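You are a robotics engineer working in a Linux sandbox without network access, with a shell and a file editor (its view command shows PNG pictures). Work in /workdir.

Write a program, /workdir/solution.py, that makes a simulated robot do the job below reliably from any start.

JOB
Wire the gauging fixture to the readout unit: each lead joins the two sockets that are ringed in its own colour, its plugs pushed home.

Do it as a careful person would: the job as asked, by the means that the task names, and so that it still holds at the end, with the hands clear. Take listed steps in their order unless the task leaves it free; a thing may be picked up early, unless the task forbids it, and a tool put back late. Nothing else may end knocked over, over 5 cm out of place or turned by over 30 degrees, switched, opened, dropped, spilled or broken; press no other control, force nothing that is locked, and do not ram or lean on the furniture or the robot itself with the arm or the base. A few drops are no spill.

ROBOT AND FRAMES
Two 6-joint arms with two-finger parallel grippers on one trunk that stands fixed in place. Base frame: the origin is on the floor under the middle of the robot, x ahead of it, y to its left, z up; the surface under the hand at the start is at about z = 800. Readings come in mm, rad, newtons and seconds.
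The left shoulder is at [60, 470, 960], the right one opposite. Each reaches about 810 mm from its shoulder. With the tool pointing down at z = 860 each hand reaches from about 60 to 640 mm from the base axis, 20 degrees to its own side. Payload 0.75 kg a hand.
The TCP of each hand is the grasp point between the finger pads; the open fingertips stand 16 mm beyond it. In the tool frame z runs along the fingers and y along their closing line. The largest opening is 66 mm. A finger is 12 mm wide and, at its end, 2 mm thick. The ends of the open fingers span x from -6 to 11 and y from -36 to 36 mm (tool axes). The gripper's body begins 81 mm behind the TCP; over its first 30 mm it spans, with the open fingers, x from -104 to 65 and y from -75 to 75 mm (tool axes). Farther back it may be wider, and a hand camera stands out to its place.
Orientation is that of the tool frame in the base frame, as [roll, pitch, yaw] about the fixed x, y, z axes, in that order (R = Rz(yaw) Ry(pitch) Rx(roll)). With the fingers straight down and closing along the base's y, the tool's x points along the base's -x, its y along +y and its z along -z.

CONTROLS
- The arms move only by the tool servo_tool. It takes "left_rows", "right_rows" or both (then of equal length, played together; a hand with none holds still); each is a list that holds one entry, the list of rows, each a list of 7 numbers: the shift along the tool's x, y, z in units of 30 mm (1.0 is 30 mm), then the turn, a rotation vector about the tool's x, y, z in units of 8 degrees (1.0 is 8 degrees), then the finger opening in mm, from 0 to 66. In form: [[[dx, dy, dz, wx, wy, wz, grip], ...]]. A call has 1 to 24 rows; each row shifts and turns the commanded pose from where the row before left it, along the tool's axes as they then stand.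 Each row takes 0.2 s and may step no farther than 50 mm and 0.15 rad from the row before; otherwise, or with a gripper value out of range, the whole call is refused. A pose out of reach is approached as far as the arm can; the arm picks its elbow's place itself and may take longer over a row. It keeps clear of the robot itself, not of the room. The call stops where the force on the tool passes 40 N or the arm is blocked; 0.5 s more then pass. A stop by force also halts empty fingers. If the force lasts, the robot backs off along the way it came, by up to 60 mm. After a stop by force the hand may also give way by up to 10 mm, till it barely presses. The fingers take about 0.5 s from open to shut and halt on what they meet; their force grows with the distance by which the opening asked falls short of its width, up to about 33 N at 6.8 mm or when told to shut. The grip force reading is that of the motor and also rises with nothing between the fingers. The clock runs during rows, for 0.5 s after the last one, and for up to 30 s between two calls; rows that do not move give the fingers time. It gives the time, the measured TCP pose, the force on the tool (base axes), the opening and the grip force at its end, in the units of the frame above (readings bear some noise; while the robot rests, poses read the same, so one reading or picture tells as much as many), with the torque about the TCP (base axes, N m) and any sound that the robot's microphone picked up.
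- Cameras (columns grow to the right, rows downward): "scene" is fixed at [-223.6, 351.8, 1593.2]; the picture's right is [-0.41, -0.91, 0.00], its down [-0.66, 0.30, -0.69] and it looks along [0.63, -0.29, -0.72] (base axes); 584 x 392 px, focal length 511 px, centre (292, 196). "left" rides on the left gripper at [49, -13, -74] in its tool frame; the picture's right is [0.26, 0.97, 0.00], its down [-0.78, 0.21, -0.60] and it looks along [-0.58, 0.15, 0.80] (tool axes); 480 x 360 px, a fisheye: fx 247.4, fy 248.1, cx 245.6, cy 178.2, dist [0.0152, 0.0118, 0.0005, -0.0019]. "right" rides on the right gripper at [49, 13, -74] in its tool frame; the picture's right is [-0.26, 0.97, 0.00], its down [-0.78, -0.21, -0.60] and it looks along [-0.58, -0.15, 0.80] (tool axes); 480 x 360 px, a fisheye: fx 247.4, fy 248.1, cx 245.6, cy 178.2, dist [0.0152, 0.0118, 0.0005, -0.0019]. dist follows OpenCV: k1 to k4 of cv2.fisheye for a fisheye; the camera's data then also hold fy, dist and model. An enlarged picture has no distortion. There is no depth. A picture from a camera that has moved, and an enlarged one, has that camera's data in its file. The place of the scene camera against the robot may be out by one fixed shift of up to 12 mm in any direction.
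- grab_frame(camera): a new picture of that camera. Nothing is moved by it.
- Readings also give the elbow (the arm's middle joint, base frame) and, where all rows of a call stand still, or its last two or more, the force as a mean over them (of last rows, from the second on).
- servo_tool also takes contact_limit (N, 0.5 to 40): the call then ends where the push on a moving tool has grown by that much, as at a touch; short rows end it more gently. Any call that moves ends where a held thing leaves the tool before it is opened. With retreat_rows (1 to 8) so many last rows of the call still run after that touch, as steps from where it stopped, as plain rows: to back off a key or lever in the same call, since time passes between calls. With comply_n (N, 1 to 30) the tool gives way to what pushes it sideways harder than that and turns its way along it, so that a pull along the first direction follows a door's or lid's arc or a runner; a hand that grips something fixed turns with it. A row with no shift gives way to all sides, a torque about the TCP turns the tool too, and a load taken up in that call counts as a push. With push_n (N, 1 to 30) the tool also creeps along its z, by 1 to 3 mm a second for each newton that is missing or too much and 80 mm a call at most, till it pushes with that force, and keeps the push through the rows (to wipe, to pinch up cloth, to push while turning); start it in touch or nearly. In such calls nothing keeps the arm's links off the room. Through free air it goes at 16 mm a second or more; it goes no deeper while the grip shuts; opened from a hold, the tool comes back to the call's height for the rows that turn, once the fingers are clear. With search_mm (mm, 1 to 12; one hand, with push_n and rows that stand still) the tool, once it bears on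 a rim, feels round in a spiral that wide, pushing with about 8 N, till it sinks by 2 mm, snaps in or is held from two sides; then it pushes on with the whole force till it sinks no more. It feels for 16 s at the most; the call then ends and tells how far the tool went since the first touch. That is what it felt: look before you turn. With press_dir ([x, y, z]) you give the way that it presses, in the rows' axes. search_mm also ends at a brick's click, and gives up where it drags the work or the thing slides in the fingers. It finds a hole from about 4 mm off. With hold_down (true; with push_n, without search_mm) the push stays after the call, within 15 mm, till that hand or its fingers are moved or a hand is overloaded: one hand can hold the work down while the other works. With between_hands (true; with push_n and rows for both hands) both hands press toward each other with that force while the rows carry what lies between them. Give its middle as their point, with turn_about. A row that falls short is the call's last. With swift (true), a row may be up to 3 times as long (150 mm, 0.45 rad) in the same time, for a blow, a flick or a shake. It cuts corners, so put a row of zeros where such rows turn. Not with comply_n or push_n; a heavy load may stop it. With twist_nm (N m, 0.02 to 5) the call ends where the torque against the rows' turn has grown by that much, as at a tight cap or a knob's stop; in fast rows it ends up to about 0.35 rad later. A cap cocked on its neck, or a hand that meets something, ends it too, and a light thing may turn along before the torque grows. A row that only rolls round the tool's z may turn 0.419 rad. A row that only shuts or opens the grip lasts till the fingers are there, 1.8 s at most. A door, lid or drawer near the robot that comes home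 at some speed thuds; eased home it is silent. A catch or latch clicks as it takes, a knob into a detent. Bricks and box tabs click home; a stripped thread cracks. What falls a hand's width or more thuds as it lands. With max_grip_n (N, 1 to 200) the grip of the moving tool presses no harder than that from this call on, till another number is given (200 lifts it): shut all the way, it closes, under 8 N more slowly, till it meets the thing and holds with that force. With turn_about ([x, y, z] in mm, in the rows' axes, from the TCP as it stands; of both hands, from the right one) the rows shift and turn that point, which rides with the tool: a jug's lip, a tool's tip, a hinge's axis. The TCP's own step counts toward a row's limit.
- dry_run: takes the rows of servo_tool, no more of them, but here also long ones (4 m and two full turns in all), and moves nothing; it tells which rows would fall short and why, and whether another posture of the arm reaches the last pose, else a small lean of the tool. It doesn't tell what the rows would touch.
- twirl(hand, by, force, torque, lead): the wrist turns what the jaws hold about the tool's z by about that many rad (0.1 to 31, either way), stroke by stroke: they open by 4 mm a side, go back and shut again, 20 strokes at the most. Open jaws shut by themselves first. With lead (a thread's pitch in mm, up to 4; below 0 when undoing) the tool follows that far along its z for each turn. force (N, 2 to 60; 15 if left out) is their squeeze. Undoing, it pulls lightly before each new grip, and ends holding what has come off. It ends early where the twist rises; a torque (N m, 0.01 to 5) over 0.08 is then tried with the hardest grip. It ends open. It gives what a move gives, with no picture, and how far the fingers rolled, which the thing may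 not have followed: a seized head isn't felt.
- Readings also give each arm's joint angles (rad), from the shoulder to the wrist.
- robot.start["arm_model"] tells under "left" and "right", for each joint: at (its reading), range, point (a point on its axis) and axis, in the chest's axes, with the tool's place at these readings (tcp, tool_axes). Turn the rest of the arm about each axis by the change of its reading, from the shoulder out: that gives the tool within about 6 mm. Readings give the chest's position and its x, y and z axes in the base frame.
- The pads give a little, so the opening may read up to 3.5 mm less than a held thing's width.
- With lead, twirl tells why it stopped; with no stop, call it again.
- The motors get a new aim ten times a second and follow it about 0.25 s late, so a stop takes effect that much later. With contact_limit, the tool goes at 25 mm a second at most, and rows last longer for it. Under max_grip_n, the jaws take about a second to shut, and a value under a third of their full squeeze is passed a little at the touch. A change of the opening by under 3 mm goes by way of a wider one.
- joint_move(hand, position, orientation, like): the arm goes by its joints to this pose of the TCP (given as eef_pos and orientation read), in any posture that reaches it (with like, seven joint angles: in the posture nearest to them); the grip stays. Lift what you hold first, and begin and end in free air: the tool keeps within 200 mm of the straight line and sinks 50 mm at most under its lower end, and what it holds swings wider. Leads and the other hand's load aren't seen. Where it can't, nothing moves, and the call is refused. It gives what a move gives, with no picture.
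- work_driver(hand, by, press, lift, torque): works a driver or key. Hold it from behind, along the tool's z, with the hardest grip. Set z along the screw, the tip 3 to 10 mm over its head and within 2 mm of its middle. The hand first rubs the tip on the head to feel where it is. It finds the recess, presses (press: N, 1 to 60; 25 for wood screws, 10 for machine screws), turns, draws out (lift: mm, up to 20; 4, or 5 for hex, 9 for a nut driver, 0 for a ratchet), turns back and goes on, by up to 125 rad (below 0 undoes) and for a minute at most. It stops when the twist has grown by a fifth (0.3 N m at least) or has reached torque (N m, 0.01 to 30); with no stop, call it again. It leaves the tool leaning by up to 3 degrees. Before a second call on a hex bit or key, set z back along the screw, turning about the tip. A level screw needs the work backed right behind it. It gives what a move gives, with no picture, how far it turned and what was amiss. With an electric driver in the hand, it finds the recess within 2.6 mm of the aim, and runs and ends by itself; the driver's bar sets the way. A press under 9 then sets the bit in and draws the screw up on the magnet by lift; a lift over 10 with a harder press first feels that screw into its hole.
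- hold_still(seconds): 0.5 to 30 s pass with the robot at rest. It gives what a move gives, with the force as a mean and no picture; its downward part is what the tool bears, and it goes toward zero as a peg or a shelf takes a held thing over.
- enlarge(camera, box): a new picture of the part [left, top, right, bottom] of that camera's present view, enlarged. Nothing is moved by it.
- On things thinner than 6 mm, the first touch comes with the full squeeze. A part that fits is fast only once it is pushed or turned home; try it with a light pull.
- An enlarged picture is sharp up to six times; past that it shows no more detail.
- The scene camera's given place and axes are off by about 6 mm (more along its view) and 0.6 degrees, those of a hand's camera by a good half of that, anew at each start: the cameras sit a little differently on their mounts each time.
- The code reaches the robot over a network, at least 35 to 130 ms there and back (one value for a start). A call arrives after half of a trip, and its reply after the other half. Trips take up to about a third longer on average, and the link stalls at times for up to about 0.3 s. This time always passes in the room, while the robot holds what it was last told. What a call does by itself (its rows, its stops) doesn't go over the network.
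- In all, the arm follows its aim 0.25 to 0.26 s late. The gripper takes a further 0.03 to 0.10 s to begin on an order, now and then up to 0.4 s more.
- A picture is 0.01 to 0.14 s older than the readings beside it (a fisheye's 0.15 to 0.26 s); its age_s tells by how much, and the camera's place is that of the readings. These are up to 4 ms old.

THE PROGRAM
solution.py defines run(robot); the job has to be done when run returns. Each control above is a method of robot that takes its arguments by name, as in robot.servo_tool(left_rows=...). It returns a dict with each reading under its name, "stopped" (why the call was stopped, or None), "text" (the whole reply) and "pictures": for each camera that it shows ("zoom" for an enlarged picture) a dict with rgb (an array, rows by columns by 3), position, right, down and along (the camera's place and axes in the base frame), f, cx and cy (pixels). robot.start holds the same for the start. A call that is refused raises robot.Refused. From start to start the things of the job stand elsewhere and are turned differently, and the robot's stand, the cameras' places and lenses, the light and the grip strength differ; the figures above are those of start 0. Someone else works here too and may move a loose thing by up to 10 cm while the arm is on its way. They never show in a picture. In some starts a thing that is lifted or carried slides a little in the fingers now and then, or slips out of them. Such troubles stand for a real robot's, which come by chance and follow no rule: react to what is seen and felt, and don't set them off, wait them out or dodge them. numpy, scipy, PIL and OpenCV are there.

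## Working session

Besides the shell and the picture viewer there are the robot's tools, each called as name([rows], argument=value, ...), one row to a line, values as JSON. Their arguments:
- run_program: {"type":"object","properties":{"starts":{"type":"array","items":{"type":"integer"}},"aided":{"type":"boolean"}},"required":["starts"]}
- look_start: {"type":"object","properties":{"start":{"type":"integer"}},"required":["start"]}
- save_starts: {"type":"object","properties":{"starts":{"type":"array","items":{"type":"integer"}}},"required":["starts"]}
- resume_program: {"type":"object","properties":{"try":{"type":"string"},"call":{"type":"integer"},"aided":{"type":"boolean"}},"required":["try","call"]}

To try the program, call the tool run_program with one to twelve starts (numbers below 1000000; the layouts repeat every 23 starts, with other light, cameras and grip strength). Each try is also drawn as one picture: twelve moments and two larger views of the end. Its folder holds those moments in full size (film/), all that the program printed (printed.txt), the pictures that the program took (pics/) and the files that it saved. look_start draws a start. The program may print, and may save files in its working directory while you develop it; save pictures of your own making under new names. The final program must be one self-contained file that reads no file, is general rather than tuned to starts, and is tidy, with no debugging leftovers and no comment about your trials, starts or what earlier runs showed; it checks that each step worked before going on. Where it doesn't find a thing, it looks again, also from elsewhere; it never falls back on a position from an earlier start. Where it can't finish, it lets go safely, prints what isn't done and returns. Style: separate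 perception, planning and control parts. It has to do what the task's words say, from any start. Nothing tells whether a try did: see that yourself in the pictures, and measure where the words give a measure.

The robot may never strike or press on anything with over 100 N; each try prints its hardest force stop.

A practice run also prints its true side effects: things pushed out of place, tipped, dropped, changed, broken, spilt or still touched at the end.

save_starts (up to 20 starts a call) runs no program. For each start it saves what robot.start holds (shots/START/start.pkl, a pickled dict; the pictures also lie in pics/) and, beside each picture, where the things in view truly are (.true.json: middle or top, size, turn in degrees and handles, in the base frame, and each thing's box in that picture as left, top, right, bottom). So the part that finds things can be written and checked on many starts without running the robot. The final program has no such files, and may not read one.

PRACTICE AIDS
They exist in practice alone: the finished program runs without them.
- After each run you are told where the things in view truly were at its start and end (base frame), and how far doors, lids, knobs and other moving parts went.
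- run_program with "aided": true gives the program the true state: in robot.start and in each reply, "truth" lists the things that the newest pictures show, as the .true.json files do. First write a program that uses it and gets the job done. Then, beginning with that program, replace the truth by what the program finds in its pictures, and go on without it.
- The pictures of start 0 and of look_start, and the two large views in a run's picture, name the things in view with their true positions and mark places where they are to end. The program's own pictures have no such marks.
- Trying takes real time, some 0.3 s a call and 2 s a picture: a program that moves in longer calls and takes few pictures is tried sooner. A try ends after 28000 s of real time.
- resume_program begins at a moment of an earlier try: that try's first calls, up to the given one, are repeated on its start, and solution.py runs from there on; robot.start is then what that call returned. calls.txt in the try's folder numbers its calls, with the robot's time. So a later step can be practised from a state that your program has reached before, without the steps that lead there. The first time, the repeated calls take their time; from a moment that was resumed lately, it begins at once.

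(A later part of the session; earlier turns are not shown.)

```bash
cd /workdir; cat src/10_geometry.py src/20_picture.py src/22_sockets.py
```

```text
"""Wires the gauging fixture to the readout unit with the four coloured leads.

The hand cameras find the ringed sockets, and the same sightings calibrate the arms. Then each
plug is found, picked up with its pin in view of the camera, measured in the fingers, lined up
with the socket of its colour, pushed home and checked.

Parts: geometry, perception, calibration, planning, control and the job. Units: mm, rad, N.
"""
import functools
import itertools
from dataclasses import dataclass, field

import cv2
import numpy as np
from scipy.optimize import least_squares, linear_sum_assignment
from scipy.spatial.transform import Rotation

# ======================================================================================
# Geometry
# ======================================================================================

HANDS = ("left", "right")
COLOURS = ("red", "yellow", "green", "blue")
UP = np.array([0.0, 0.0, 1.0])
TABLE_Z = 800.0

# A plug along its axis, measured from the face that meets the socket; the pin points to plus.
PLUG_RADIUS = 6.5
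PIN_LENGTH = 9.0
COLLAR_END, BAND_END, BARREL_END, BOOT_END = -1.8, -8.8, -26.0, -36.0
GRIP_AT, BOOT_MIDDLE = -16.0, -31.0
LEAD_LENGTH, CABLE_RADIUS = 450.0, 2.0

# Cross sections of a finger in the tool frame: z, the span in x, the span in y from its pad.
FINGER = ((15.7, (-2.5, 7.5), (0, 1.7)), (-20, (-15.2, 14.7), (3.5, 17.7)),
          (-35, (-20, 24), (5, 20)), (-50, (-26, 31), (7, 21)), (-66, (-26, 31), (7, 21)))

FINGERTIP = np.array([2.5, 0.0, 15.7])

# The rest of the hand as boxes in the tool frame: rail, camera, its bracket, motor and wrist.
HAND_BOXES = (((-18, -76, -105), (30, 76, -78)), ((45, -32, -100), (68, 32, -72)),
              ((-112, -22, -140), (-62, 22, -100)), ((-40, -40, -240), (40, 40, -105)))
CAMERA_PLACE, VIEW_ANGLE = np.array([49.0, 0.0, -74.0]), np.radians(13)

RING_RADIUS, SOCKET_PITCH = 14.0, 40.0
SOCKET_HEIGHT = {"fixture": 67.0, "readout": 29.5}

# Each device as boxes about the middle of its sockets; the large ones stand for what is behind and beside it.
DEVICE_BOXES = {
    "fixture": (((-16, -82, -67), (31, 82, 0)), ((-33, -92, -67), (48, 92, -59)),
                ((110, -130, -67), (400, 300, 90)), ((-300, 330, -67), (400, 900, 20))),
    "readout": (((0, -88, -30), (70, 88, 37.5)), ((110, -400, -30), (400, 140, 50)),
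                ((-300, -900, -30), (400, -360, 60)))}


def other_of(pair, one):
    return next(other for other in pair if other != one)


def unit(v):
    v = np.asarray(v, float)
    return v / (np.linalg.norm(v, axis=-1, keepdims=True) + 1e-12)


def norm(v):
    return np.linalg.norm(v, axis=-1)


def rot(vector):
    return cv2.Rodrigues(np.asarray(vector, float))[0]


def rotvec(matrix):
    return Rotation.from_matrix(matrix).as_rotvec()


def frame(rotation, position):
    pose = np.eye(4)
    pose[:3, :3], pose[:3, 3] = rotation, position
    return pose


def inverse(pose):
    return frame(pose[:3, :3].T, -pose[:3, :3].T @ pose[:3, 3])


def apply(pose, points):
    return np.asarray(points, float) @ pose[:3, :3].T + pose[:3, 3]


def shifted(pose, shift):
    return frame(pose[:3, :3], pose[:3, 3] + shift)


def level(heading):
    """The horizontal unit vector(s) of a heading."""
    heading = np.asarray(heading, float)
    return np.stack([np.cos(heading), np.sin(heading), 0 * heading], -1)


def angle_between(a, b):
    return float(np.arccos(np.clip(unit(a) @ unit(b), -1, 1)))


def wrap(angle):
    return (angle + np.pi) % (2 * np.pi) - np.pi


def grid(*axes):
    """All combinations of the given values, one to a row."""
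    return np.stack(np.meshgrid(*axes, indexing="ij"), -1).reshape(-1, len(axes))


def finger_corners(width, side):
    """The four corners of each cross section of one finger, from its tip backward."""
    corners = np.array([grid(xs, ys, [z]) for z, xs, ys in FINGER])
    return (corners + [0, width / 2, 0]) * [1, side, 1]


@functools.lru_cache
def hand_points(opening):
    """Points all over the hand, in the tool frame."""
    fingers = [finger_corners(opening, side) for side in (-1, 1)]
    parts = [np.linspace(corners[:-1], corners[1:], 4).reshape(-1, 3) for corners in fingers]
    for low, high in HAND_BOXES:
        parts.append(grid(*[np.linspace(a, b, int((b - a) / 22) + 2) for a, b in zip(low, high)]))
    return np.concatenate(parts)


class Chain:
    """Kinematics of one arm, in terms of its six moving joints."""

    JOINTS = [0, 1, 3, 4, 5, 6]
    WEIGHT = np.array([1, 1, 1, 200, 200, 200.0])

    def __init__(self, start, hand):
        model = start["arm_model"][hand]
        chest = frame(np.array(start["chest axes"]).T, start["chest position"])
        self.home = np.array(model["at"])[self.JOINTS]
        self.range = np.array(model["range"])[self.JOINTS].T
        self.points = apply(chest, np.array(model["point"])[self.JOINTS])
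        self.axes = unit(np.array(model["axis"])[self.JOINTS] @ chest[:3, :3].T)
        tool_axes = Rotation.from_matrix(np.array(model["tool_axes"]).T).as_matrix()
        self.tool = chest @ frame(tool_axes, model["tcp"])
        self.shoulder = self.points[1]

    def links(self, q):
        """The tool's pose, the joints' axes and a point on each."""
        turn, shift, axes, points = np.eye(3), np.zeros(3), [], []
        for axis, point, angle in zip(self.axes, self.points, q - self.home):
            axes.append(turn @ axis)
            points.append(turn @ point + shift)
            turn = turn @ rot(axis * angle)
            shift = points[-1] - turn @ point
        return frame(turn, shift) @ self.tool, np.array(axes), np.array(points)

    def pose(self, q):
        return self.links(q)[0]

    def jacobian(self, q):
        pose, axes, points = self.links(q)
        return pose, np.vstack([np.cross(axes, pose[:3, 3] - points).T, axes.T])

    def solve(self, goal, q):
        """Joint angles near q that give the goal pose, and how far they miss it."""
        q, miss = np.array(q, float), np.inf
        for _ in range(40):
            pose, jacobian = self.jacobian(q)
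            turn = rotvec(goal[:3, :3] @ pose[:3, :3].T)
            error = np.r_[goal[:3, 3] - pose[:3, 3], turn] * self.WEIGHT
            miss = norm(error)
            if miss < 0.005:
                break
            jacobian = jacobian * self.WEIGHT[:, None]
            damping = min(miss, 30.0) * 5 * np.eye(6)
            step = np.linalg.solve(jacobian.T @ jacobian + damping, jacobian.T @ error)
            q += step * min(1.0, 0.5 / np.abs(step).max())
        return q, miss

    def posture(self, goal):
        """The joint angles for a pose with the elbow up and the wrist bent forward, if any."""
        wrist = apply(goal @ inverse(self.tool), self.points[4]) - self.shoulder
        arm = norm(self.points[2] - self.shoulder) + norm(self.points[4] - self.points[2])
        if norm(wrist) > arm:
            return None
        q = np.array([np.arctan2(wrist[1], wrist[0]) * self.axes[0, 2], 0.2, 1.5, 0.0, 1.2, 0.0])
        q, miss = self.solve(goal, q)
        if wrap(q[4]) < 0:
            q = q * [1, 1, 1, 1, -1, 1] + [0, 0, 0, np.pi, 0, np.pi]
        return wrap(q) if miss < 0.1 else None


@dataclass
class Device:
    """The fixture (sockets on top) or the readout (sockets in front): a row of four sockets."""

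    kind: str
    middle: np.ndarray
    yaw: float
    colours: tuple = ()

    @property
    def row(self):
        return level(self.yaw + np.pi / 2)

    @property
    def inward(self):
        """The way that a plug goes in."""
        return -UP if self.kind == "fixture" else level(self.yaw)

    @property
    def sockets(self):
        return self.middle + np.outer((np.arange(4) - 1.5) * SOCKET_PITCH, self.row)

    def socket(self, colour):
        return self.sockets[self.colours.index(colour)]


@dataclass
class Plug:
    """A plug by the middle of its front face and the way that its pin points."""

    colour: str
    face: np.ndarray
    axis: np.ndarray
    score: float = 0.0

    def at(self, along):
        return self.face + np.multiply.outer(along, self.axis)

    def moved(self, pose):
        return Plug(self.colour, apply(pose, self.face), pose[:3, :3] @ self.axis, self.score)


# ======================================================================================
# Perception
# ======================================================================================

HUES = {"red": 3.0, "yellow": 50.0, "green": 132.0, "blue": 215.0}
TINTS = {"red": (1, -0.1), "yellow": (0.1, -1), "green": (-0.8, -0.6), "blue": (-0.75, 0.66)}


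def stated_pose(shot):
    """The camera's pose as the robot states it."""
    axes = np.array([shot["right"], shot["down"], shot["along"]]).T
    return frame(Rotation.from_matrix(axes).as_matrix(), shot["position"])


class Picture:
    """One picture with its lens and the best known pose of its camera."""

    def __init__(self, shot, pose, hand=None, joints=None):
        self.image = cv2.GaussianBlur(np.asarray(shot["rgb"], np.float32), (0, 0), 0.7)
        self.size = np.array(self.image.shape[1::-1])
        self.focal = np.array([shot["f"], shot.get("fy", shot["f"])], float)
        self.centre = np.array([shot["cx"], shot["cy"]], float) - 0.5
        self.dist = np.array(shot["dist"]) if shot.get("model") == "fisheye" else None
        self.shot, self.pose, self.hand, self.joints = shot, pose, hand, joints
        self.clear = np.ones(self.image.shape[:2], np.float32)
        self.brightness = self.image.max(-1)

    def paint(self):
        """How much of each colour the pixels show; in strong light, yellow burns out to white."""
        red, green, blue = np.moveaxis(self.image, -1, 0)
        warm = np.minimum(red, green)
        glare = 1.5 * np.maximum(warm + 40 - max(np.percentile(warm, 99.8), 200), 0)
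        return {"red": red - green, "yellow": warm - blue + glare,
                "green": green - (red + blue) / 2, "blue": blue - (red + green) / 2}

    def shades(self):
        """For each pixel: red over green, blue over green, the log of its light, and `clear`."""
        red, green, blue = np.moveaxis(self.image / (self.brightness[..., None] + 40), -1, 0)
        return np.dstack([red - green, blue - green, np.log(self.brightness + 20), self.clear])

    @property
    def eye(self):
        return self.pose[:3, 3]

    def _bend(self, angle):
        return np.polyval(np.r_[self.dist[::-1], 1.0], angle * angle)

    def project(self, points):
        """Pixels of points; those behind the camera land far outside of the picture."""
        local = (points - self.eye) @ self.pose[:3, :3]
        if self.dist is None:
            flat = local[..., :2] / np.maximum(local[..., 2:], 1e-3)
        else:
            radius = np.hypot(local[..., 0], local[..., 1]) + 1e-9
            angle = np.arctan2(radius, local[..., 2])
            stretch = np.where(angle < 1.15, angle * self._bend(angle), 50.0)
            flat = local[..., :2] * (stretch / radius)[..., None]
        return self.centre + self.focal * flat

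    def rays(self, pixels):
        """Unit vectors through pixels, in the camera's axes."""
        flat = (pixels - self.centre) / self.focal
        if self.dist is not None:
            radius = norm(flat)[..., None] + 1e-12
            angle = radius
            for _ in range(8):
                angle = radius / self._bend(angle)
            flat = flat * np.tan(np.minimum(angle, 1.5)) / radius
        return unit(np.concatenate([flat, np.ones_like(flat[..., :1])], -1))

    def inside(self, pixels, margin=0):
        return np.all((pixels >= margin) & (pixels <= self.size - 1 - margin), -1)

    def hide_fingers(self, tool, width):
        """Marks the pixels that the fingers cover as not clear."""
        for side in (-1, 1):
            corners = apply(tool, finger_corners(width, side))
            for near, far in zip(corners, corners[1:]):
                pixels = np.clip(self.project(np.linspace(near, far, 4)), -3000, 3000)
                cv2.fillConvexPoly(self.clear, cv2.convexHull(pixels.reshape(-1, 2).astype(int)), 0)

    def box_around(self, point, radius):
        """The square part of the picture that shows a point with its surroundings."""
        half = int(np.clip(self.focal[0] * radius / norm(point - self.eye), 30, 170))
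        middle = np.clip(self.project(point), half, self.size - half).astype(int)
        return [int(value) for value in np.r_[middle - half, middle + half]]

    def read(self, pixels, image=None):
        """The picture's values (or those of an image made from it) at pixels; 0 outside."""
        image = self.image if image is None else image
        flat = np.clip(pixels, -9, 9999).reshape(-1, 2).astype(np.float32)
        padded = np.pad(flat, ((0, -len(flat) % 1024), (0, 0))).reshape(-1, 1024, 2)
        values = cv2.remap(image, padded, None, cv2.INTER_LINEAR)
        return values.reshape(-1, *image.shape[2:])[:len(flat)].reshape(
            pixels.shape[:-1] + image.shape[2:])

    def sample(self, points, image=None):
        return self.read(self.project(points), image)

    def top_view(self, height):
        """A map of a level plane with cells of 1.5 mm: places, shades and how well they show."""
        xs, ys = (self.eye[k] + np.arange(-330, 330, 1.5) for k in (0, 1))
        places = grid(xs, ys, [height]).reshape(len(xs), len(ys), 3)
        shades = self.sample(places, self.shades)
        return places, shades, shades[..., 3] * (norm(places - self.eye) < 1.8 * (self.eye[2] - height))


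def hue_and_saturation(rgb):
    hsv = cv2.cvtColor(np.asarray(rgb, np.float32).reshape(-1, 1, 3), cv2.COLOR_RGB2HSV)
    hsv = hsv.reshape(np.shape(rgb))
    return hsv[..., 0], hsv[..., 1]


def hue_gap(hue, colour):
    return np.abs((hue - HUES[colour] + 180) % 360 - 180)


def name_tint(tint):
    """The lead's colour that a tint stands for; yellow is the one that burns out to white."""
    return "yellow" if norm(tint) < 0.11 else max(COLOURS, key=lambda colour: tint @ TINTS[colour])


def peaks(score, least, window):
    """Indices of the local maxima of a map, the highest first."""
    score = score.astype(np.float32)
    top = (score >= cv2.dilate(score, np.ones((window, window)))) & (score > least)
    return np.argwhere(top)[np.argsort(-score[top])]


def peak_offset(values, index):
    """The sub-sample place of the maximum at `index` in each row of values."""
    rows, index = np.arange(len(values)), np.clip(index, 1, values.shape[1] - 2)
    before, at, after = (values[rows, index + k] for k in (-1, 0, 1))
    return index + np.clip(0.5 * (after - before) / np.maximum(2 * at - before - after, 1e-6), -1, 1)


# ---------------------------------------------------------------- sockets

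def face_directions(device, count):
    """Unit vectors all round, in the face that holds the device's sockets."""
    turn = np.arange(count) * 2 * np.pi / count
    across = np.cross(device.inward, device.row)
    return np.outer(np.cos(turn), device.row) + np.outer(np.sin(turn), across)


def ring_likeness(picture, device, centres):
    """How much each place looks like a dark hole in an even ring, and that ring's colour."""
    around = face_directions(device, 10)
    ring = picture.sample(centres[..., None, :] + 9.5 * around)
    outer = picture.sample(centres[..., None, :] + 16.5 * around)
    colour = np.median(ring, -2)
    spread = np.median(norm(ring - colour[..., None, :]), -1)
    contrast = np.percentile(norm(outer - ring), 30, -1)
    bright = colour.max(-1)
    dark = 1 - picture.sample(centres).max(-1) / (bright + 1)
    likeness = np.clip(dark / 0.35, 0, 1) * contrast / (contrast + 2 * spread + 15)
    return likeness * (bright > 60), colour


def socket_is_empty(picture, device, colour):
    """Tells whether a socket's hole shows."""
    places = device.socket(colour) + np.r_[np.zeros((1, 3)), 1.5 * face_directions(device, 6)]
    return ring_likeness(picture, device, places)[0].max() > 0.45


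def name_colours(samples):
    """Gives the four colours to four rings; also tells the worst misfit in degrees of hue."""
    hue, saturation = hue_and_saturation(samples)
    cost = np.array([hue_gap(hue, c) for c in COLOURS]).T * np.minimum(saturation / 0.2, 1)[:, None]
    rows, columns = linear_sum_assignment(cost ** 2)
    if np.sort(saturation)[1] < 0.1:
        return None, np.inf
    return tuple(COLOURS[c] for c in columns), cost[rows, columns].max()


def looks_like_its_kind(picture, device):
    """The readout has a dark display beside its rings, where the fixture is plain."""
    beside = np.outer(np.arange(0, 28, 2), UP if device.kind == "readout" else level(device.yaw))
    midway = (device.sockets[1:] + device.sockets[:-1]) / 2
    strips = np.median(picture.sample(midway + beside[:, None], picture.brightness), 1)
    return (strips.min() < 0.78 * strips[0]) == (device.kind == "readout")


def find_device(picture, kind, table_z):
    """Searches a picture for a row of four differently ringed sockets at the device's height."""
    height = table_z + SOCKET_HEIGHT[kind]
    xs, ys = np.arange(280, 700, 2.0), picture.eye[1] + np.arange(-330, 330, 2.0)
    places = grid(xs, ys, [height]).reshape(len(xs), len(ys), 3)
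    likeness, colour = ring_likeness(picture, Device(kind, places[0, 0], 0.0), places)
    found = tuple(peaks(likeness, 0.15, 7)[:40].T)
    places, likeness, colour = places[found], likeness[found], colour[found]
    best, best_score = None, 1.0
    for first, last in itertools.permutations(range(len(places)), 2):
        span = places[last] - places[first]
        if abs(norm(span) / (3 * SOCKET_PITCH) - 1) > 0.2 or unit(span)[1] < 0.7:
            continue
        gaps = norm(np.linspace(places[first], places[last], 4)[:, None] - places)
        row = gaps.argmin(1)
        if gaps.min(1).max() > 6 or likeness[row].sum() < best_score:
            continue
        colours, misfit = name_colours(colour[row])
        device = Device(kind, places[row].mean(0), np.arctan2(-span[0], span[1]), colours)
        if misfit < 35 and looks_like_its_kind(picture, device):
            best, best_score = device, likeness[row].sum()
    return best


def track_row(picture, device, reach):
    """The device, shifted within its face and scaled about the camera to fit its rings."""
    across = np.cross(device.inward, device.row)
    steps = np.arange(-reach, reach + 1, 1.5)
    trials = grid(steps, steps, np.arange(-2, 3) * reach / 400, np.arange(-2, 3) * reach / 600)
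    along = (np.arange(4) - 1.5) * SOCKET_PITCH
    centres = (device.middle
               + (trials[:, :1] + (1 + trials[:, 2:3]) * along)[..., None] * device.row
               + (trials[:, 1:2] + trials[:, 3:] * along)[..., None] * across)
    steps = np.arange(-reach - 12, reach + 12.1, 1.0), np.arange(-reach - 75, reach + 75.1, 1.0)
    plane = grid(*steps).reshape(len(steps[0]), -1, 2)
    likeness, _ = ring_likeness(picture, device, device.middle + plane @ [across, device.row])
    cells = (centres - device.middle) @ np.array([device.row, across]).T - plane[0, 0, ::-1]
    scores = picture.read(cells, likeness.astype(np.float32))
    best = scores.sum(1).argmax()
    return centres[best], scores[best]


def measure_ring(picture, device, centre, colour, reach=3.0):
    """Fits a circle to the rim of the ring near `centre`: its middle and how unsure that is."""
    around = face_directions(device, 60)
    step = 0.25
    radii = np.arange(RING_RADIUS - reach - 2.5, RING_RADIUS + reach + 2.6, step)
    pixels = picture.project(centre + radii[:, None] * around[:, None])
    profile = picture.read(pixels)
    slope = norm(profile[:, 4:] - profile[:, :-4])
    radii = radii[2:-2]
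    hue, saturation = hue_and_saturation(profile[:, np.maximum(np.arange(len(radii)) - 4, 0)])
    pale = (saturation < 0.15) & (profile[:, :-4].max(-1) > 170)
    slope *= ((hue_gap(hue, colour) < 35) | pale) & picture.inside(pixels, 3).all(1)[:, None]
    flat = around @ np.array([around[0], around[15]]).T

    shifts = grid(*[np.arange(-reach, reach + 0.1, 0.5)] * 2)
    index = np.rint((RING_RADIUS + shifts @ flat.T - radii[0]) / step).astype(int)
    votes = np.minimum(slope, 30)[np.arange(60), np.clip(index, 0, len(radii) - 1)]
    shift = shifts[votes.sum(1).argmax()]

    near = np.abs(radii - (RING_RADIUS + flat @ shift)[:, None]) < 1.3
    index = (slope * near).argmax(1)
    edges = (radii[0] + step * peak_offset(slope, index))[:, None] * flat
    clear = slope[np.arange(60), index] > 8
    fit, weight = np.r_[shift, RING_RADIUS], clear * 1.0
    noise = 0.25 + 0.3 * norm(centre - picture.eye) / picture.focal[0]
    for _ in range(6):
        offsets = edges - fit[:2]
        misfit = norm(offsets) - fit[2]
        weight = clear / (1 + (misfit / noise) ** 2) ** 2
        design = np.c_[unit(offsets), np.ones(60)]
        normal = design.T @ (design * weight[:, None]) + np.diag([0.01, 0.01, 3.0])
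        fit += np.linalg.solve(normal, design.T @ (weight * misfit) + [0, 0, 3 * (RING_RADIUS - fit[2])])
    if weight.sum() < 20 or abs(fit[2] - RING_RADIUS) > 0.8:
        return None
    spread = np.sqrt(np.linalg.eigvalsh(np.linalg.inv(normal)[:2, :2])[-1])
    return centre + fit[0] * around[0] + fit[1] * around[15], spread


def sight_rings(picture, device, reach):
    """The rings that a picture shows: each one's number, ray from the camera and weight."""
    if (device.middle - picture.eye) @ device.inward < 0.12 * norm(device.middle - picture.eye):
        return []
    centres, scores = device.sockets, np.zeros(4)
    if reach > 3:
        centres, scores = track_row(picture, device, reach)
        if np.sort(scores)[-2] < 0.2:
            return []
    sightings = []
    for number, (centre, colour) in enumerate(zip(centres, device.colours)):
        ring = measure_ring(picture, device, centre, colour)
        if ring is not None or scores[number] > 0.4:
            centre, spread = ring or (centre, 1.5)
            sightings.append((number, unit(centre - picture.eye) @ picture.pose[:3, :3], min(1.0, 0.25 / spread)))
    return sightings
```

```bash
cd /workdir; cat src/24_plugs.py src/30_calibration.py
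```

```text
# ---------------------------------------------------------------- plugs

def plug_points(eye, face, axis, along, radius, turn):
    """Points on plugs; `turn` runs round each plug from the side that faces the eye."""
    face, axis = face[..., None, :], axis[..., None, :]
    side = unit(np.cross(axis, eye - face))
    near = np.cross(side, axis)
    out = np.cos(turn)[:, None] * near + np.sin(turn)[:, None] * side
    return face + along[:, None] * axis + radius[:, None] * out


def plug_samples(picture, face, axis, along, radius, degrees):
    """A picture's shades at all combinations of these places on each plug."""
    pattern = grid(along, radius, np.radians(degrees)).T
    return picture.sample(plug_points(picture.eye, face, axis, *pattern), picture.shades)


def blackness(shades):
    """High for dark grey, lower for what is light or, like a shadow on the mat, coloured."""
    return -shades[..., 2] - 1.5 * norm(shades[..., :2])


def plug_likeness(picture, face, axis):
    """Scores plug poses, whatever the colour, by how pin, band, barrel and boot stand out."""
    look = functools.partial(plug_samples, picture, face, axis)
    flanks = look([-4, -9, -15, -22], [PLUG_RADIUS + 3], [-90, 90])
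    shoulders, beside_pin = look([-31, -35], [7.0], [-90, 90]), look([5, 8], [6.0], [-90, 90])
    ground = np.median(np.concatenate([flanks, shoulders, beside_pin], -2), -2, keepdims=True)

    def unlike(shades):
        change = shades - ground
        return norm(change[..., :2]) + 0.3 * np.maximum(change[..., 2], 0)

    def lowest(values, share):
        return np.sort(values, -1)[..., :round(share * values.shape[-1])].mean(-1)

    pin, band = look([3, 6], [2.5], [-20, 20]), look([-3.5, -7], [PLUG_RADIUS], [-40, 0, 40])
    barrel = look([-12, -18, -23.5], [PLUG_RADIUS], [-50, -20, 20, 50])
    boot, cable = look([-29.5, -32, -34], [3.0], [-25, 25]), look([-40], [-3, -1, 1, 3], [90])
    black, plain = blackness(boot).mean(-1), lowest(unlike(flanks), 0.6)
    cues = np.stack([(lowest(unlike(pin), 0.75) - lowest(unlike(beside_pin), 0.75)) / 0.1,
                     (lowest(unlike(band), 0.67) - plain) / 0.15,
                     (lowest(unlike(barrel), 0.85) - plain) / 0.06,
                     (black + lowest(-blackness(barrel), 0.5)) / 1.0,
                     (black - np.median(blackness(shoulders), -1)) / 0.8,
                     (black - blackness(cable).mean(-1)) / 0.6], -1).clip(0)
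    clear = np.concatenate([pin, band, barrel, boot], -2)[..., 3].mean(-1) > 0.85
    return clear * np.prod(cues / (1 + cues), -1) ** (1 / 3)


def plug_colour(picture, face, axis):
    """The colour of a barrel, judged against its metal band."""
    look = functools.partial(plug_samples, picture, face, axis)
    barrel = look([-13, -18, -23], [PLUG_RADIUS], np.arange(-60, 61, 20))
    band = look([-5.3], [PLUG_RADIUS], [-30, 0, 30])
    return name_tint(barrel.mean(0)[:2] - 0.5 * np.median(band, 0)[:2])


def outline_marks(eye, plug, held):
    """Marks on the borders of a plug's parts that show well from the eye.

    Each is: along, radius, turn (degrees), a step along and a step outward that lead into the
    part, and whether that part is the black boot. Fingers shade a held plug's flanks.
    """
    ahead = (eye - plug.face) @ plug.axis
    rim = np.degrees(np.arccos(PLUG_RADIUS / norm(np.cross(eye - plug.face, plug.axis))))
    arc = np.arange(-60, 61, 15)
    flanks = [-1.2, -9.6] if held else [-1.2, *np.arange(-23.5, -10, 2.2)]
    marks = [(s, PLUG_RADIUS, d, 0, -1, 0) for s in flanks for d in (-rim, rim)]
    marks += [(-25.4, 5.9, d, 0.7, -0.7, 0) for d in (-rim, rim)]
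    marks += [(-0.35, 6.1, d, -0.7, -0.7, 0) for d in (-rim, rim)]
    marks += [(s, 4 + 0.17 * (s - BARREL_END), d, 0, -1, 1) for s in (-28, -31, -34) for d in (-rim, rim)]
    marks += [(0, 5.7, d, -1, 0, 0) for d in (arc[1:-1] if ahead < 0 else (-135, -120, 120, 135))]
    marks += [(COLLAR_END, 6.6, d, 1, 0, 0) for d in arc]
    marks += [(BAND_END, 6.6, d, -1, 0, 0) for d in arc]
    marks += [(BARREL_END, 5.3 if ahead > BARREL_END else 4.0, d, 1, 0, 0) for d in arc[1:-1]]
    marks += [(BOOT_END, 2.3 if ahead > BOOT_END else 2.0, d, -1, 0, 0) for d in (-25, 0, 25)]
    return np.array(marks, float).T


def outline_pixels(picture, plug, marks, inward=0):
    along, radius = marks[0] + inward * marks[3], marks[1] + inward * marks[4]
    return picture.project(plug_points(picture.eye, plug.face, plug.axis, along, radius, np.radians(marks[2])))


def outline_edges(picture, plug, marks, reach):
    """The edges near a plug's outline: pixels, inward normals, pixels per mm, validity."""
    edge = outline_pixels(picture, plug, marks)
    normals = unit(outline_pixels(picture, plug, marks, 1) - edge)
    scale = picture.focal[0] / norm(plug.face - picture.eye)
    span = max(reach * scale, 1.5) + 1.5
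    steps = np.linspace(-span, span, 2 * int(2 * span) + 1)
    pixels = edge[:, None] + steps[:, None] * normals[:, None]
    profile = np.where(marks[5][:, None], -0.6 * picture.read(pixels, picture.brightness),
                       picture.read(pixels, picture.paint[plug.colour]))
    rise = profile[:, 4:] - profile[:, :-4]
    index = (rise * (1 - 0.4 * (steps[2:-2] / span) ** 2)).argmax(1)
    offset = steps[2] + peak_offset(rise, index) * (steps[1] - steps[0])
    valid = (rise.max(1) > 6) & (index > 0) & (index < rise.shape[1] - 1) & picture.inside(edge, span)
    return edge + offset[:, None] * normals, normals, scale, valid


def fit_plug(picture, start, expected, up, spreads, held=False):
    """Fits a plug's outline to a picture, beginning at `start`.

    `spreads` tell how far it may be from `expected`: along its axis, sideways and toward `up`
    (mm), and turned sideways and upward (rad). The score is the share of edges that fit.
    """
    side = unit(np.cross(up, expected.axis))
    basis = np.array([expected.axis, side, np.cross(expected.axis, side)])
    middle, spreads = BARREL_END / 2, np.array(spreads, float)

    def plug_of(values):
        axis = unit(expected.axis + np.tan(values[3:]) @ basis[1:])
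        return Plug(start.colour, expected.at(middle) + values[:3] @ basis - middle * axis, axis)

    def misfits(values):
        return ((outline_pixels(picture, plug_of(values), marks) - edges) * normals).sum(1)

    turned = basis @ start.axis
    values = np.r_[basis @ (start.at(middle) - expected.at(middle)), np.arctan2(turned[1:], turned[0])]
    for reach in (1.6, 1.2, 0.8, 0.5):
        marks = outline_marks(picture.eye, plug_of(values), held)
        edges, normals, scale, valid = outline_edges(picture, plug_of(values), marks, reach)
        noise = 0.3 + 0.07 * scale
        for _ in range(3):
            base = misfits(values)
            slopes = np.array([(misfits(values + step) - base) * 1e3 for step in np.eye(5) * 1e-3]).T
            weights = valid / (1 + (base / (0.4 + 0.4 * reach * scale)) ** 2) ** 2 / noise ** 2
            normal = slopes.T @ (slopes * weights[:, None]) + np.diag(spreads ** -2)
            values = values - np.linalg.solve(normal, slopes.T @ (weights * base) + values / spreads ** 2)
    plug = plug_of(values)
    plug.score = float(np.mean(valid & (np.abs(misfits(values)) < 0.5 + 0.25 * scale)))
    return plug


def plug_with_boot(picture, place):
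    """The plug that fits best with its boot near a dark spot on the table, if any does."""
    trials = grid([-2, 0, 2], [-2, 0, 2], np.arange(0, 2 * np.pi, 0.09))
    axes = level(trials[:, 2])
    faces = place + trials * [1, 1, 0] - BOOT_MIDDLE * axes
    likeness = plug_likeness(picture, faces, axes)
    if likeness.max() < 0.2:
        return None
    face, axis = faces[likeness.argmax()], axes[likeness.argmax()]
    best = guess = Plug(plug_colour(picture, face, axis), face, axis)
    for turn, pivot in [(0, 0), *grid([0.1, -0.1], [BOOT_MIDDLE, BAND_END]), (0.2, GRIP_AT), (-0.2, GRIP_AT)]:
        axis = rot(turn * UP) @ guess.axis
        start = Plug(guess.colour, guess.at(pivot) - pivot * axis, axis)
        plug = fit_plug(picture, start, start, UP, [5, 5, 0.4, 0.3, 0.02])
        best = max(best, plug, key=lambda plug: plug.score)
        if best.score > 0.78:
            break
    return best if best.score > 0.42 and plug_colour(picture, best.face, best.axis) == best.colour else None


def find_lying_plugs(picture, floor):
    """The plugs that a picture shows lying at the height of a floor, the surest first."""
    places, shades, clear = picture.top_view(floor + PLUG_RADIUS)
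    disc = cv2.getStructuringElement(cv2.MORPH_ELLIPSE, (11, 11))
    dark = cv2.morphologyEx(blackness(shades), cv2.MORPH_TOPHAT, disc)
    spots = peaks(cv2.GaussianBlur(dark * clear, (0, 0), 1.2), 0.25, 5)[:80]
    plugs = [plug_with_boot(picture, place) for place in places[tuple(spots.T)]]
    plugs = sorted(filter(None, plugs), key=lambda plug: -plug.score)
    return [plug for k, plug in enumerate(plugs)
            if all(norm(plug.at(GRIP_AT) - other.at(GRIP_AT)) > 10 for other in plugs[:k])]


def find_cable(picture, floor, colour):
    """Straight bits of a lead's cable that lie on the green mat: each one's place and direction."""
    places, shades, clear = picture.top_view(floor + CABLE_RADIUS)
    mat = np.percentile((shades[..., :2] @ TINTS["green"])[clear > 0.5], 70)
    tint = TINTS["red" if colour == "yellow" else colour]   # the way that it differs from the mat
    disc = cv2.getStructuringElement(cv2.MORPH_ELLIPSE, (7, 7))
    ridges = cv2.morphologyEx(np.float32(shades[..., :2] @ tint), cv2.MORPH_TOPHAT, disc)
    spots = peaks(cv2.GaussianBlur(ridges * clear, (0, 0), 1), 0.025, 3)[:600]
    ways = level(np.radians(np.arange(0, 180, 7.5)))
    pattern = grid([-12, -6, 0, 6, 12], [-7, 0, 7]) @ np.stack([ways, np.cross(UP, ways)], 1)
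    bits = []
    for place in places[tuple(spots.T)]:
        samples = picture.sample(place + pattern, picture.shades).reshape(len(ways), 5, 3, 4)
        middle, sides = samples[:, :, 1], samples[:, :, ::2]
        contrast = ((middle[:, :, None] - sides)[..., :2] @ tint).min((1, 2))
        on_mat = (sides[..., :2] @ TINTS["green"]).min((1, 2)) > 0.55 * mat
        best = (contrast * (on_mat & (samples[..., 3].min((1, 2)) > 0.5))).argmax()
        own, ground = middle[best].mean(0), sides[best].mean((0, 1))
        if (on_mat[best] and contrast[best] > 0.04 and own[2] > ground[2] - 0.2
                and name_tint(own[:2] - 0.3 * ground[:2]) == colour):
            bits.append((place, ways[best]))
    return [(place, way) for place, way in bits
            if sum(norm(other - place) < 35 and norm(np.cross(other - place, way)) < 4 for other, _ in bits) > 2]


def find_held_plug(picture, tool, expected):
    """The plug between the fingers, in the tool frame; it may have slid or swung there."""
    trials = grid(np.arange(-12, 12.1, 2), [-2, 0, 2], np.radians(np.arange(-32, 33, 8)))
    best = expected
    for slide, rise, swing in trials[np.argsort(norm(trials * [1, 1.5, 15]))]:
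        axis = rot([0, swing, 0]) @ unit(expected.axis * [1, 0, 1])
        middle = expected.at(BARREL_END / 2) * [1, 0, 1] - rise * UP
        start = Plug(expected.colour, middle + (slide - BARREL_END / 2) * axis, axis).moved(tool)
        plug = fit_plug(picture, start, start, -tool[:3, 2], [5, 2, 4, 0.05, 0.3], held=True)
        if best is expected or plug.score > best.score:
            best = plug.moved(inverse(tool))
        if best.score > 0.8:
            break
    return best


def find_socketed_plug(picture, device, colour):
    """The plug of that colour as it fits best in line with its socket."""
    home = Plug(colour, device.socket(colour), device.inward)
    starts = [Plug(colour, home.at(-gap), home.axis) for gap in np.arange(0, 10, 1.5)]
    plugs = [fit_plug(picture, start, start, picture.eye - home.face, [5, 1.5, 0.3, 0.05, 0.02])
             for start in starts]
    return max(plugs, key=lambda plug: plug.score)


# ---------------------------------------------------------------- fingers

def sight_fingers(picture, width):
    """Finds the fingers' outline in a picture whose pose is given in the tool frame.

    Gives points on the fingers and, for each, the normal of the plane of sight that holds it.
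    """
    points, ahead, outward = [], [], []
    for side in (-1, 1):
        corners = finger_corners(width, side)[:2].reshape(-1, 3)
        pixels = picture.project(corners)
        hull = cv2.convexHull(pixels.astype(np.float32), returnPoints=False)[:, 0]
        for a, b in zip(hull, np.roll(hull, -1)):
            line = corners[b] - corners[a]
            if min(a, b) < 4 and norm(line) > 5:
                normal = unit(pixels[b] - pixels[a]) @ [[0, -1], [1, 0]]
                for share in np.linspace(0.08, 0.92, 14):
                    if (corners[a] + share * line)[2] > -8:
                        points.append(corners[a] + share * line)
                        ahead.append(points[-1] + unit(line))
                        outward.append(normal * np.sign(normal @ (pixels[a] - pixels.mean(0))))
    points, ahead, outward = np.array(points), np.array(ahead), np.array(outward)
    light = np.log(picture.image[..., 1] + 20)

    shift = np.zeros(3)
    for step, count in ((1.5, 8), (0.5, 3)):
        steps = np.arange(-count, count + 1) * step
        shifts = shift + grid(steps, steps, steps * 1.4) @ picture.pose[:3, :3].T
        pixels = picture.project(points + shifts[:, None])
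        gap = outward * step * 5
        rise = picture.read(pixels + gap, light) - picture.read(pixels - gap, light)
        shift = shifts[(np.clip(rise, -0.5, 0.6) * picture.inside(pixels, 9)).sum(1).argmax()]

    pixels, steps = picture.project(points + shift), np.arange(-6, 6.1, 0.5)
    profile = picture.read(pixels[:, None] + steps[:, None] * outward[:, None])[..., 1]
    rise = profile[:, 4:] - profile[:, :-4]
    found = (rise.max(1) > 15) & picture.inside(pixels, 8)
    edges = pixels + (steps[2] + 0.5 * peak_offset(rise, rise.argmax(1)))[:, None] * outward
    along = edges + picture.project(ahead + shift) - pixels
    return points[found], unit(np.cross(picture.rays(edges), picture.rays(along)))[found]


# ======================================================================================
# Calibration
# ======================================================================================

class Calibration:
    """Joint offsets, hand and camera mounts, table height and the devices' places, as sighted.

    A sighting is a ray from a hand camera to the middle of a ring or to a finger's edge.
    """

    ARM_SPREAD = np.r_[np.radians([1, 1, 1, 3, 3, 3]),            # joints
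                       [5.0, 5.0, 5.0], np.radians([0.4] * 3),    # camera on the hand
                       [2.5, 2.5, 1.5], np.radians([1.1] * 3)]    # hand on the wrist
    DEVICE_SPREAD = np.array([60.0, 60.0, 1.0, 0.2])
    TABLE_SPREAD = np.array([3.0])

    def __init__(self, start):
        self.chains = {hand: Chain(start, hand) for hand in HANDS}
        self.stated_mounts = {
            hand: inverse(read_pose(start, hand)) @ stated_pose(start["pictures"][hand])
            for hand in HANDS}
        self.spreads = {"left": self.ARM_SPREAD, "right": self.ARM_SPREAD, "table": self.TABLE_SPREAD}
        self.values = {name: np.zeros(len(spread)) for name, spread in self.spreads.items()}
        self.first_seen, self.ring_sightings, self.finger_sightings = {}, [], {}

    @property
    def table_z(self):
        return TABLE_Z + self.values["table"][0]

    def offsets(self, hand):
        return self.values[hand][:6]

    def mount(self, hand):
        values = self.values[hand]
        return self.stated_mounts[hand] @ frame(rot(values[9:12]), values[6:9])

    def wrist(self, hand):
        """The true tool frame within the one that the joints give."""
        return frame(rot(self.values[hand][15:]), self.values[hand][12:15])

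    def tool_pose(self, hand, joints):
        return self.chains[hand].pose(joints + self.offsets(hand)) @ self.wrist(hand)

    def camera_pose(self, hand, joints):
        return self.tool_pose(hand, joints) @ self.mount(hand)

    def path_through(self, hand, joints, poses):
        """The joint angles that take the tool through poses, beginning near the given ones."""
        path = [joints + self.offsets(hand)]
        for pose in poses:
            path.append(self.chains[hand].solve(pose @ inverse(self.wrist(hand)), path[-1])[0])
        return [q - self.offsets(hand) for q in path[1:]]

    def posture(self, hand, pose):
        joints = self.chains[hand].posture(pose @ inverse(self.wrist(hand)))
        return None if joints is None else joints - self.offsets(hand)

    def device(self, kind):
        first, values = self.first_seen[kind], self.values[kind]
        middle = first.middle + values[:3]
        middle[2] = self.table_z + SOCKET_HEIGHT[kind] + values[2]
        return Device(kind, middle, first.yaw + values[3], first.colours)

    def add_device(self, device):
        self.first_seen[device.kind] = device
        self.values[device.kind], self.spreads[device.kind] = np.zeros(4), self.DEVICE_SPREAD

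    def add_rings(self, picture, kind, sightings):
        if len(sightings) >= 2:
            numbers, rays, weights = map(np.array, zip(*sightings))
            self.ring_sightings.append((picture.hand, picture.joints, kind, numbers, rays, weights))

    def add_fingers(self, pictures, opening):
        """Sights the fingers in the blend of one hand's pictures, where all else blurs."""
        hand = pictures[0].hand
        blend = dict(pictures[0].shot, rgb=np.mean([picture.shot["rgb"] for picture in pictures], 0))
        self.finger_sightings[hand] = sight_fingers(Picture(blend, self.stated_mounts[hand]), opening)

    def learn(self, pictures, kind, needed):
        """Fits to one hand's pictures of a device; keeps the fit if enough of them agree with it."""
        others, values = self.ring_sightings, self.values
        for reach in (None, 8, 3):
            self.ring_sightings = list(others)
            for picture in pictures:
                picture.pose = self.camera_pose(picture.hand, picture.joints)
                device = self.device(kind) if reach else find_device(picture, kind, self.table_z)
                if device and device.colours == self.first_seen[kind].colours:
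                    self.add_rings(picture, kind, sight_rings(picture, device, reach or 12))
            misfit = self.fit()
        if misfit < 1.5 and len(self.ring_sightings) >= len(others) + needed:
            return True
        self.ring_sightings, self.values = others, values
        return False

    def has_sighted(self, hand, kind):
        return any((sighting[0], sighting[2]) == (hand, kind) for sighting in self.ring_sightings)

    def _misfits(self):
        """All misfits, in units of their expected size."""
        misfits = []
        sockets = {kind: self.device(kind).sockets for kind in self.first_seen}
        for hand, joints, kind, numbers, rays, weights in self.ring_sightings:
            local = apply(inverse(self.camera_pose(hand, joints)), sockets[kind][numbers])
            expected = 0.25 / norm(local) + 0.001
            misfits.append(((unit(local) - rays) * (weights / expected)[:, None]).ravel())
        for hand, (points, normals) in self.finger_sightings.items():
            local = apply(inverse(self.mount(hand)), points)
            misfits.append((local * normals).sum(1) / 0.3)
        return np.concatenate(misfits)

    def fit(self):
        """Refits all values; returns the typical misfit."""
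        names = list(self.values)
        spreads = np.concatenate([self.spreads[name] for name in names])
        cuts = np.cumsum([len(self.values[name]) for name in names])[:-1]

        def misfits(scaled):
            self.values = dict(zip(names, np.split(scaled * spreads, cuts)))
            return self._misfits()

        scaled = np.concatenate([self.values[name] for name in names]) / spreads
        for scale in (30.0, 6.0, 2.0):
            base = misfits(scaled)
            slopes = np.array([(misfits(scaled + 1e-3 * step) - base) / 1e-3
                               for step in np.eye(len(scaled))]).T
            step = np.zeros(len(scaled))
            for _ in range(6):
                weights = 1 / (1 + ((base + slopes @ step) / scale) ** 2) if step.any() else 1.0
                weighted = slopes.T * weights
                step = np.linalg.solve(weighted @ slopes + np.eye(len(scaled)), -weighted @ base - scaled)
            scaled = scaled + step
        return float(np.sqrt(np.mean(np.minimum(misfits(scaled) ** 2, 25))))


def read_pose(reply, hand):
    turn = Rotation.from_euler("xyz", reply[hand + "_orientation"]).as_matrix()
    return frame(turn, reply[hand + "_eef_pos"])
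```

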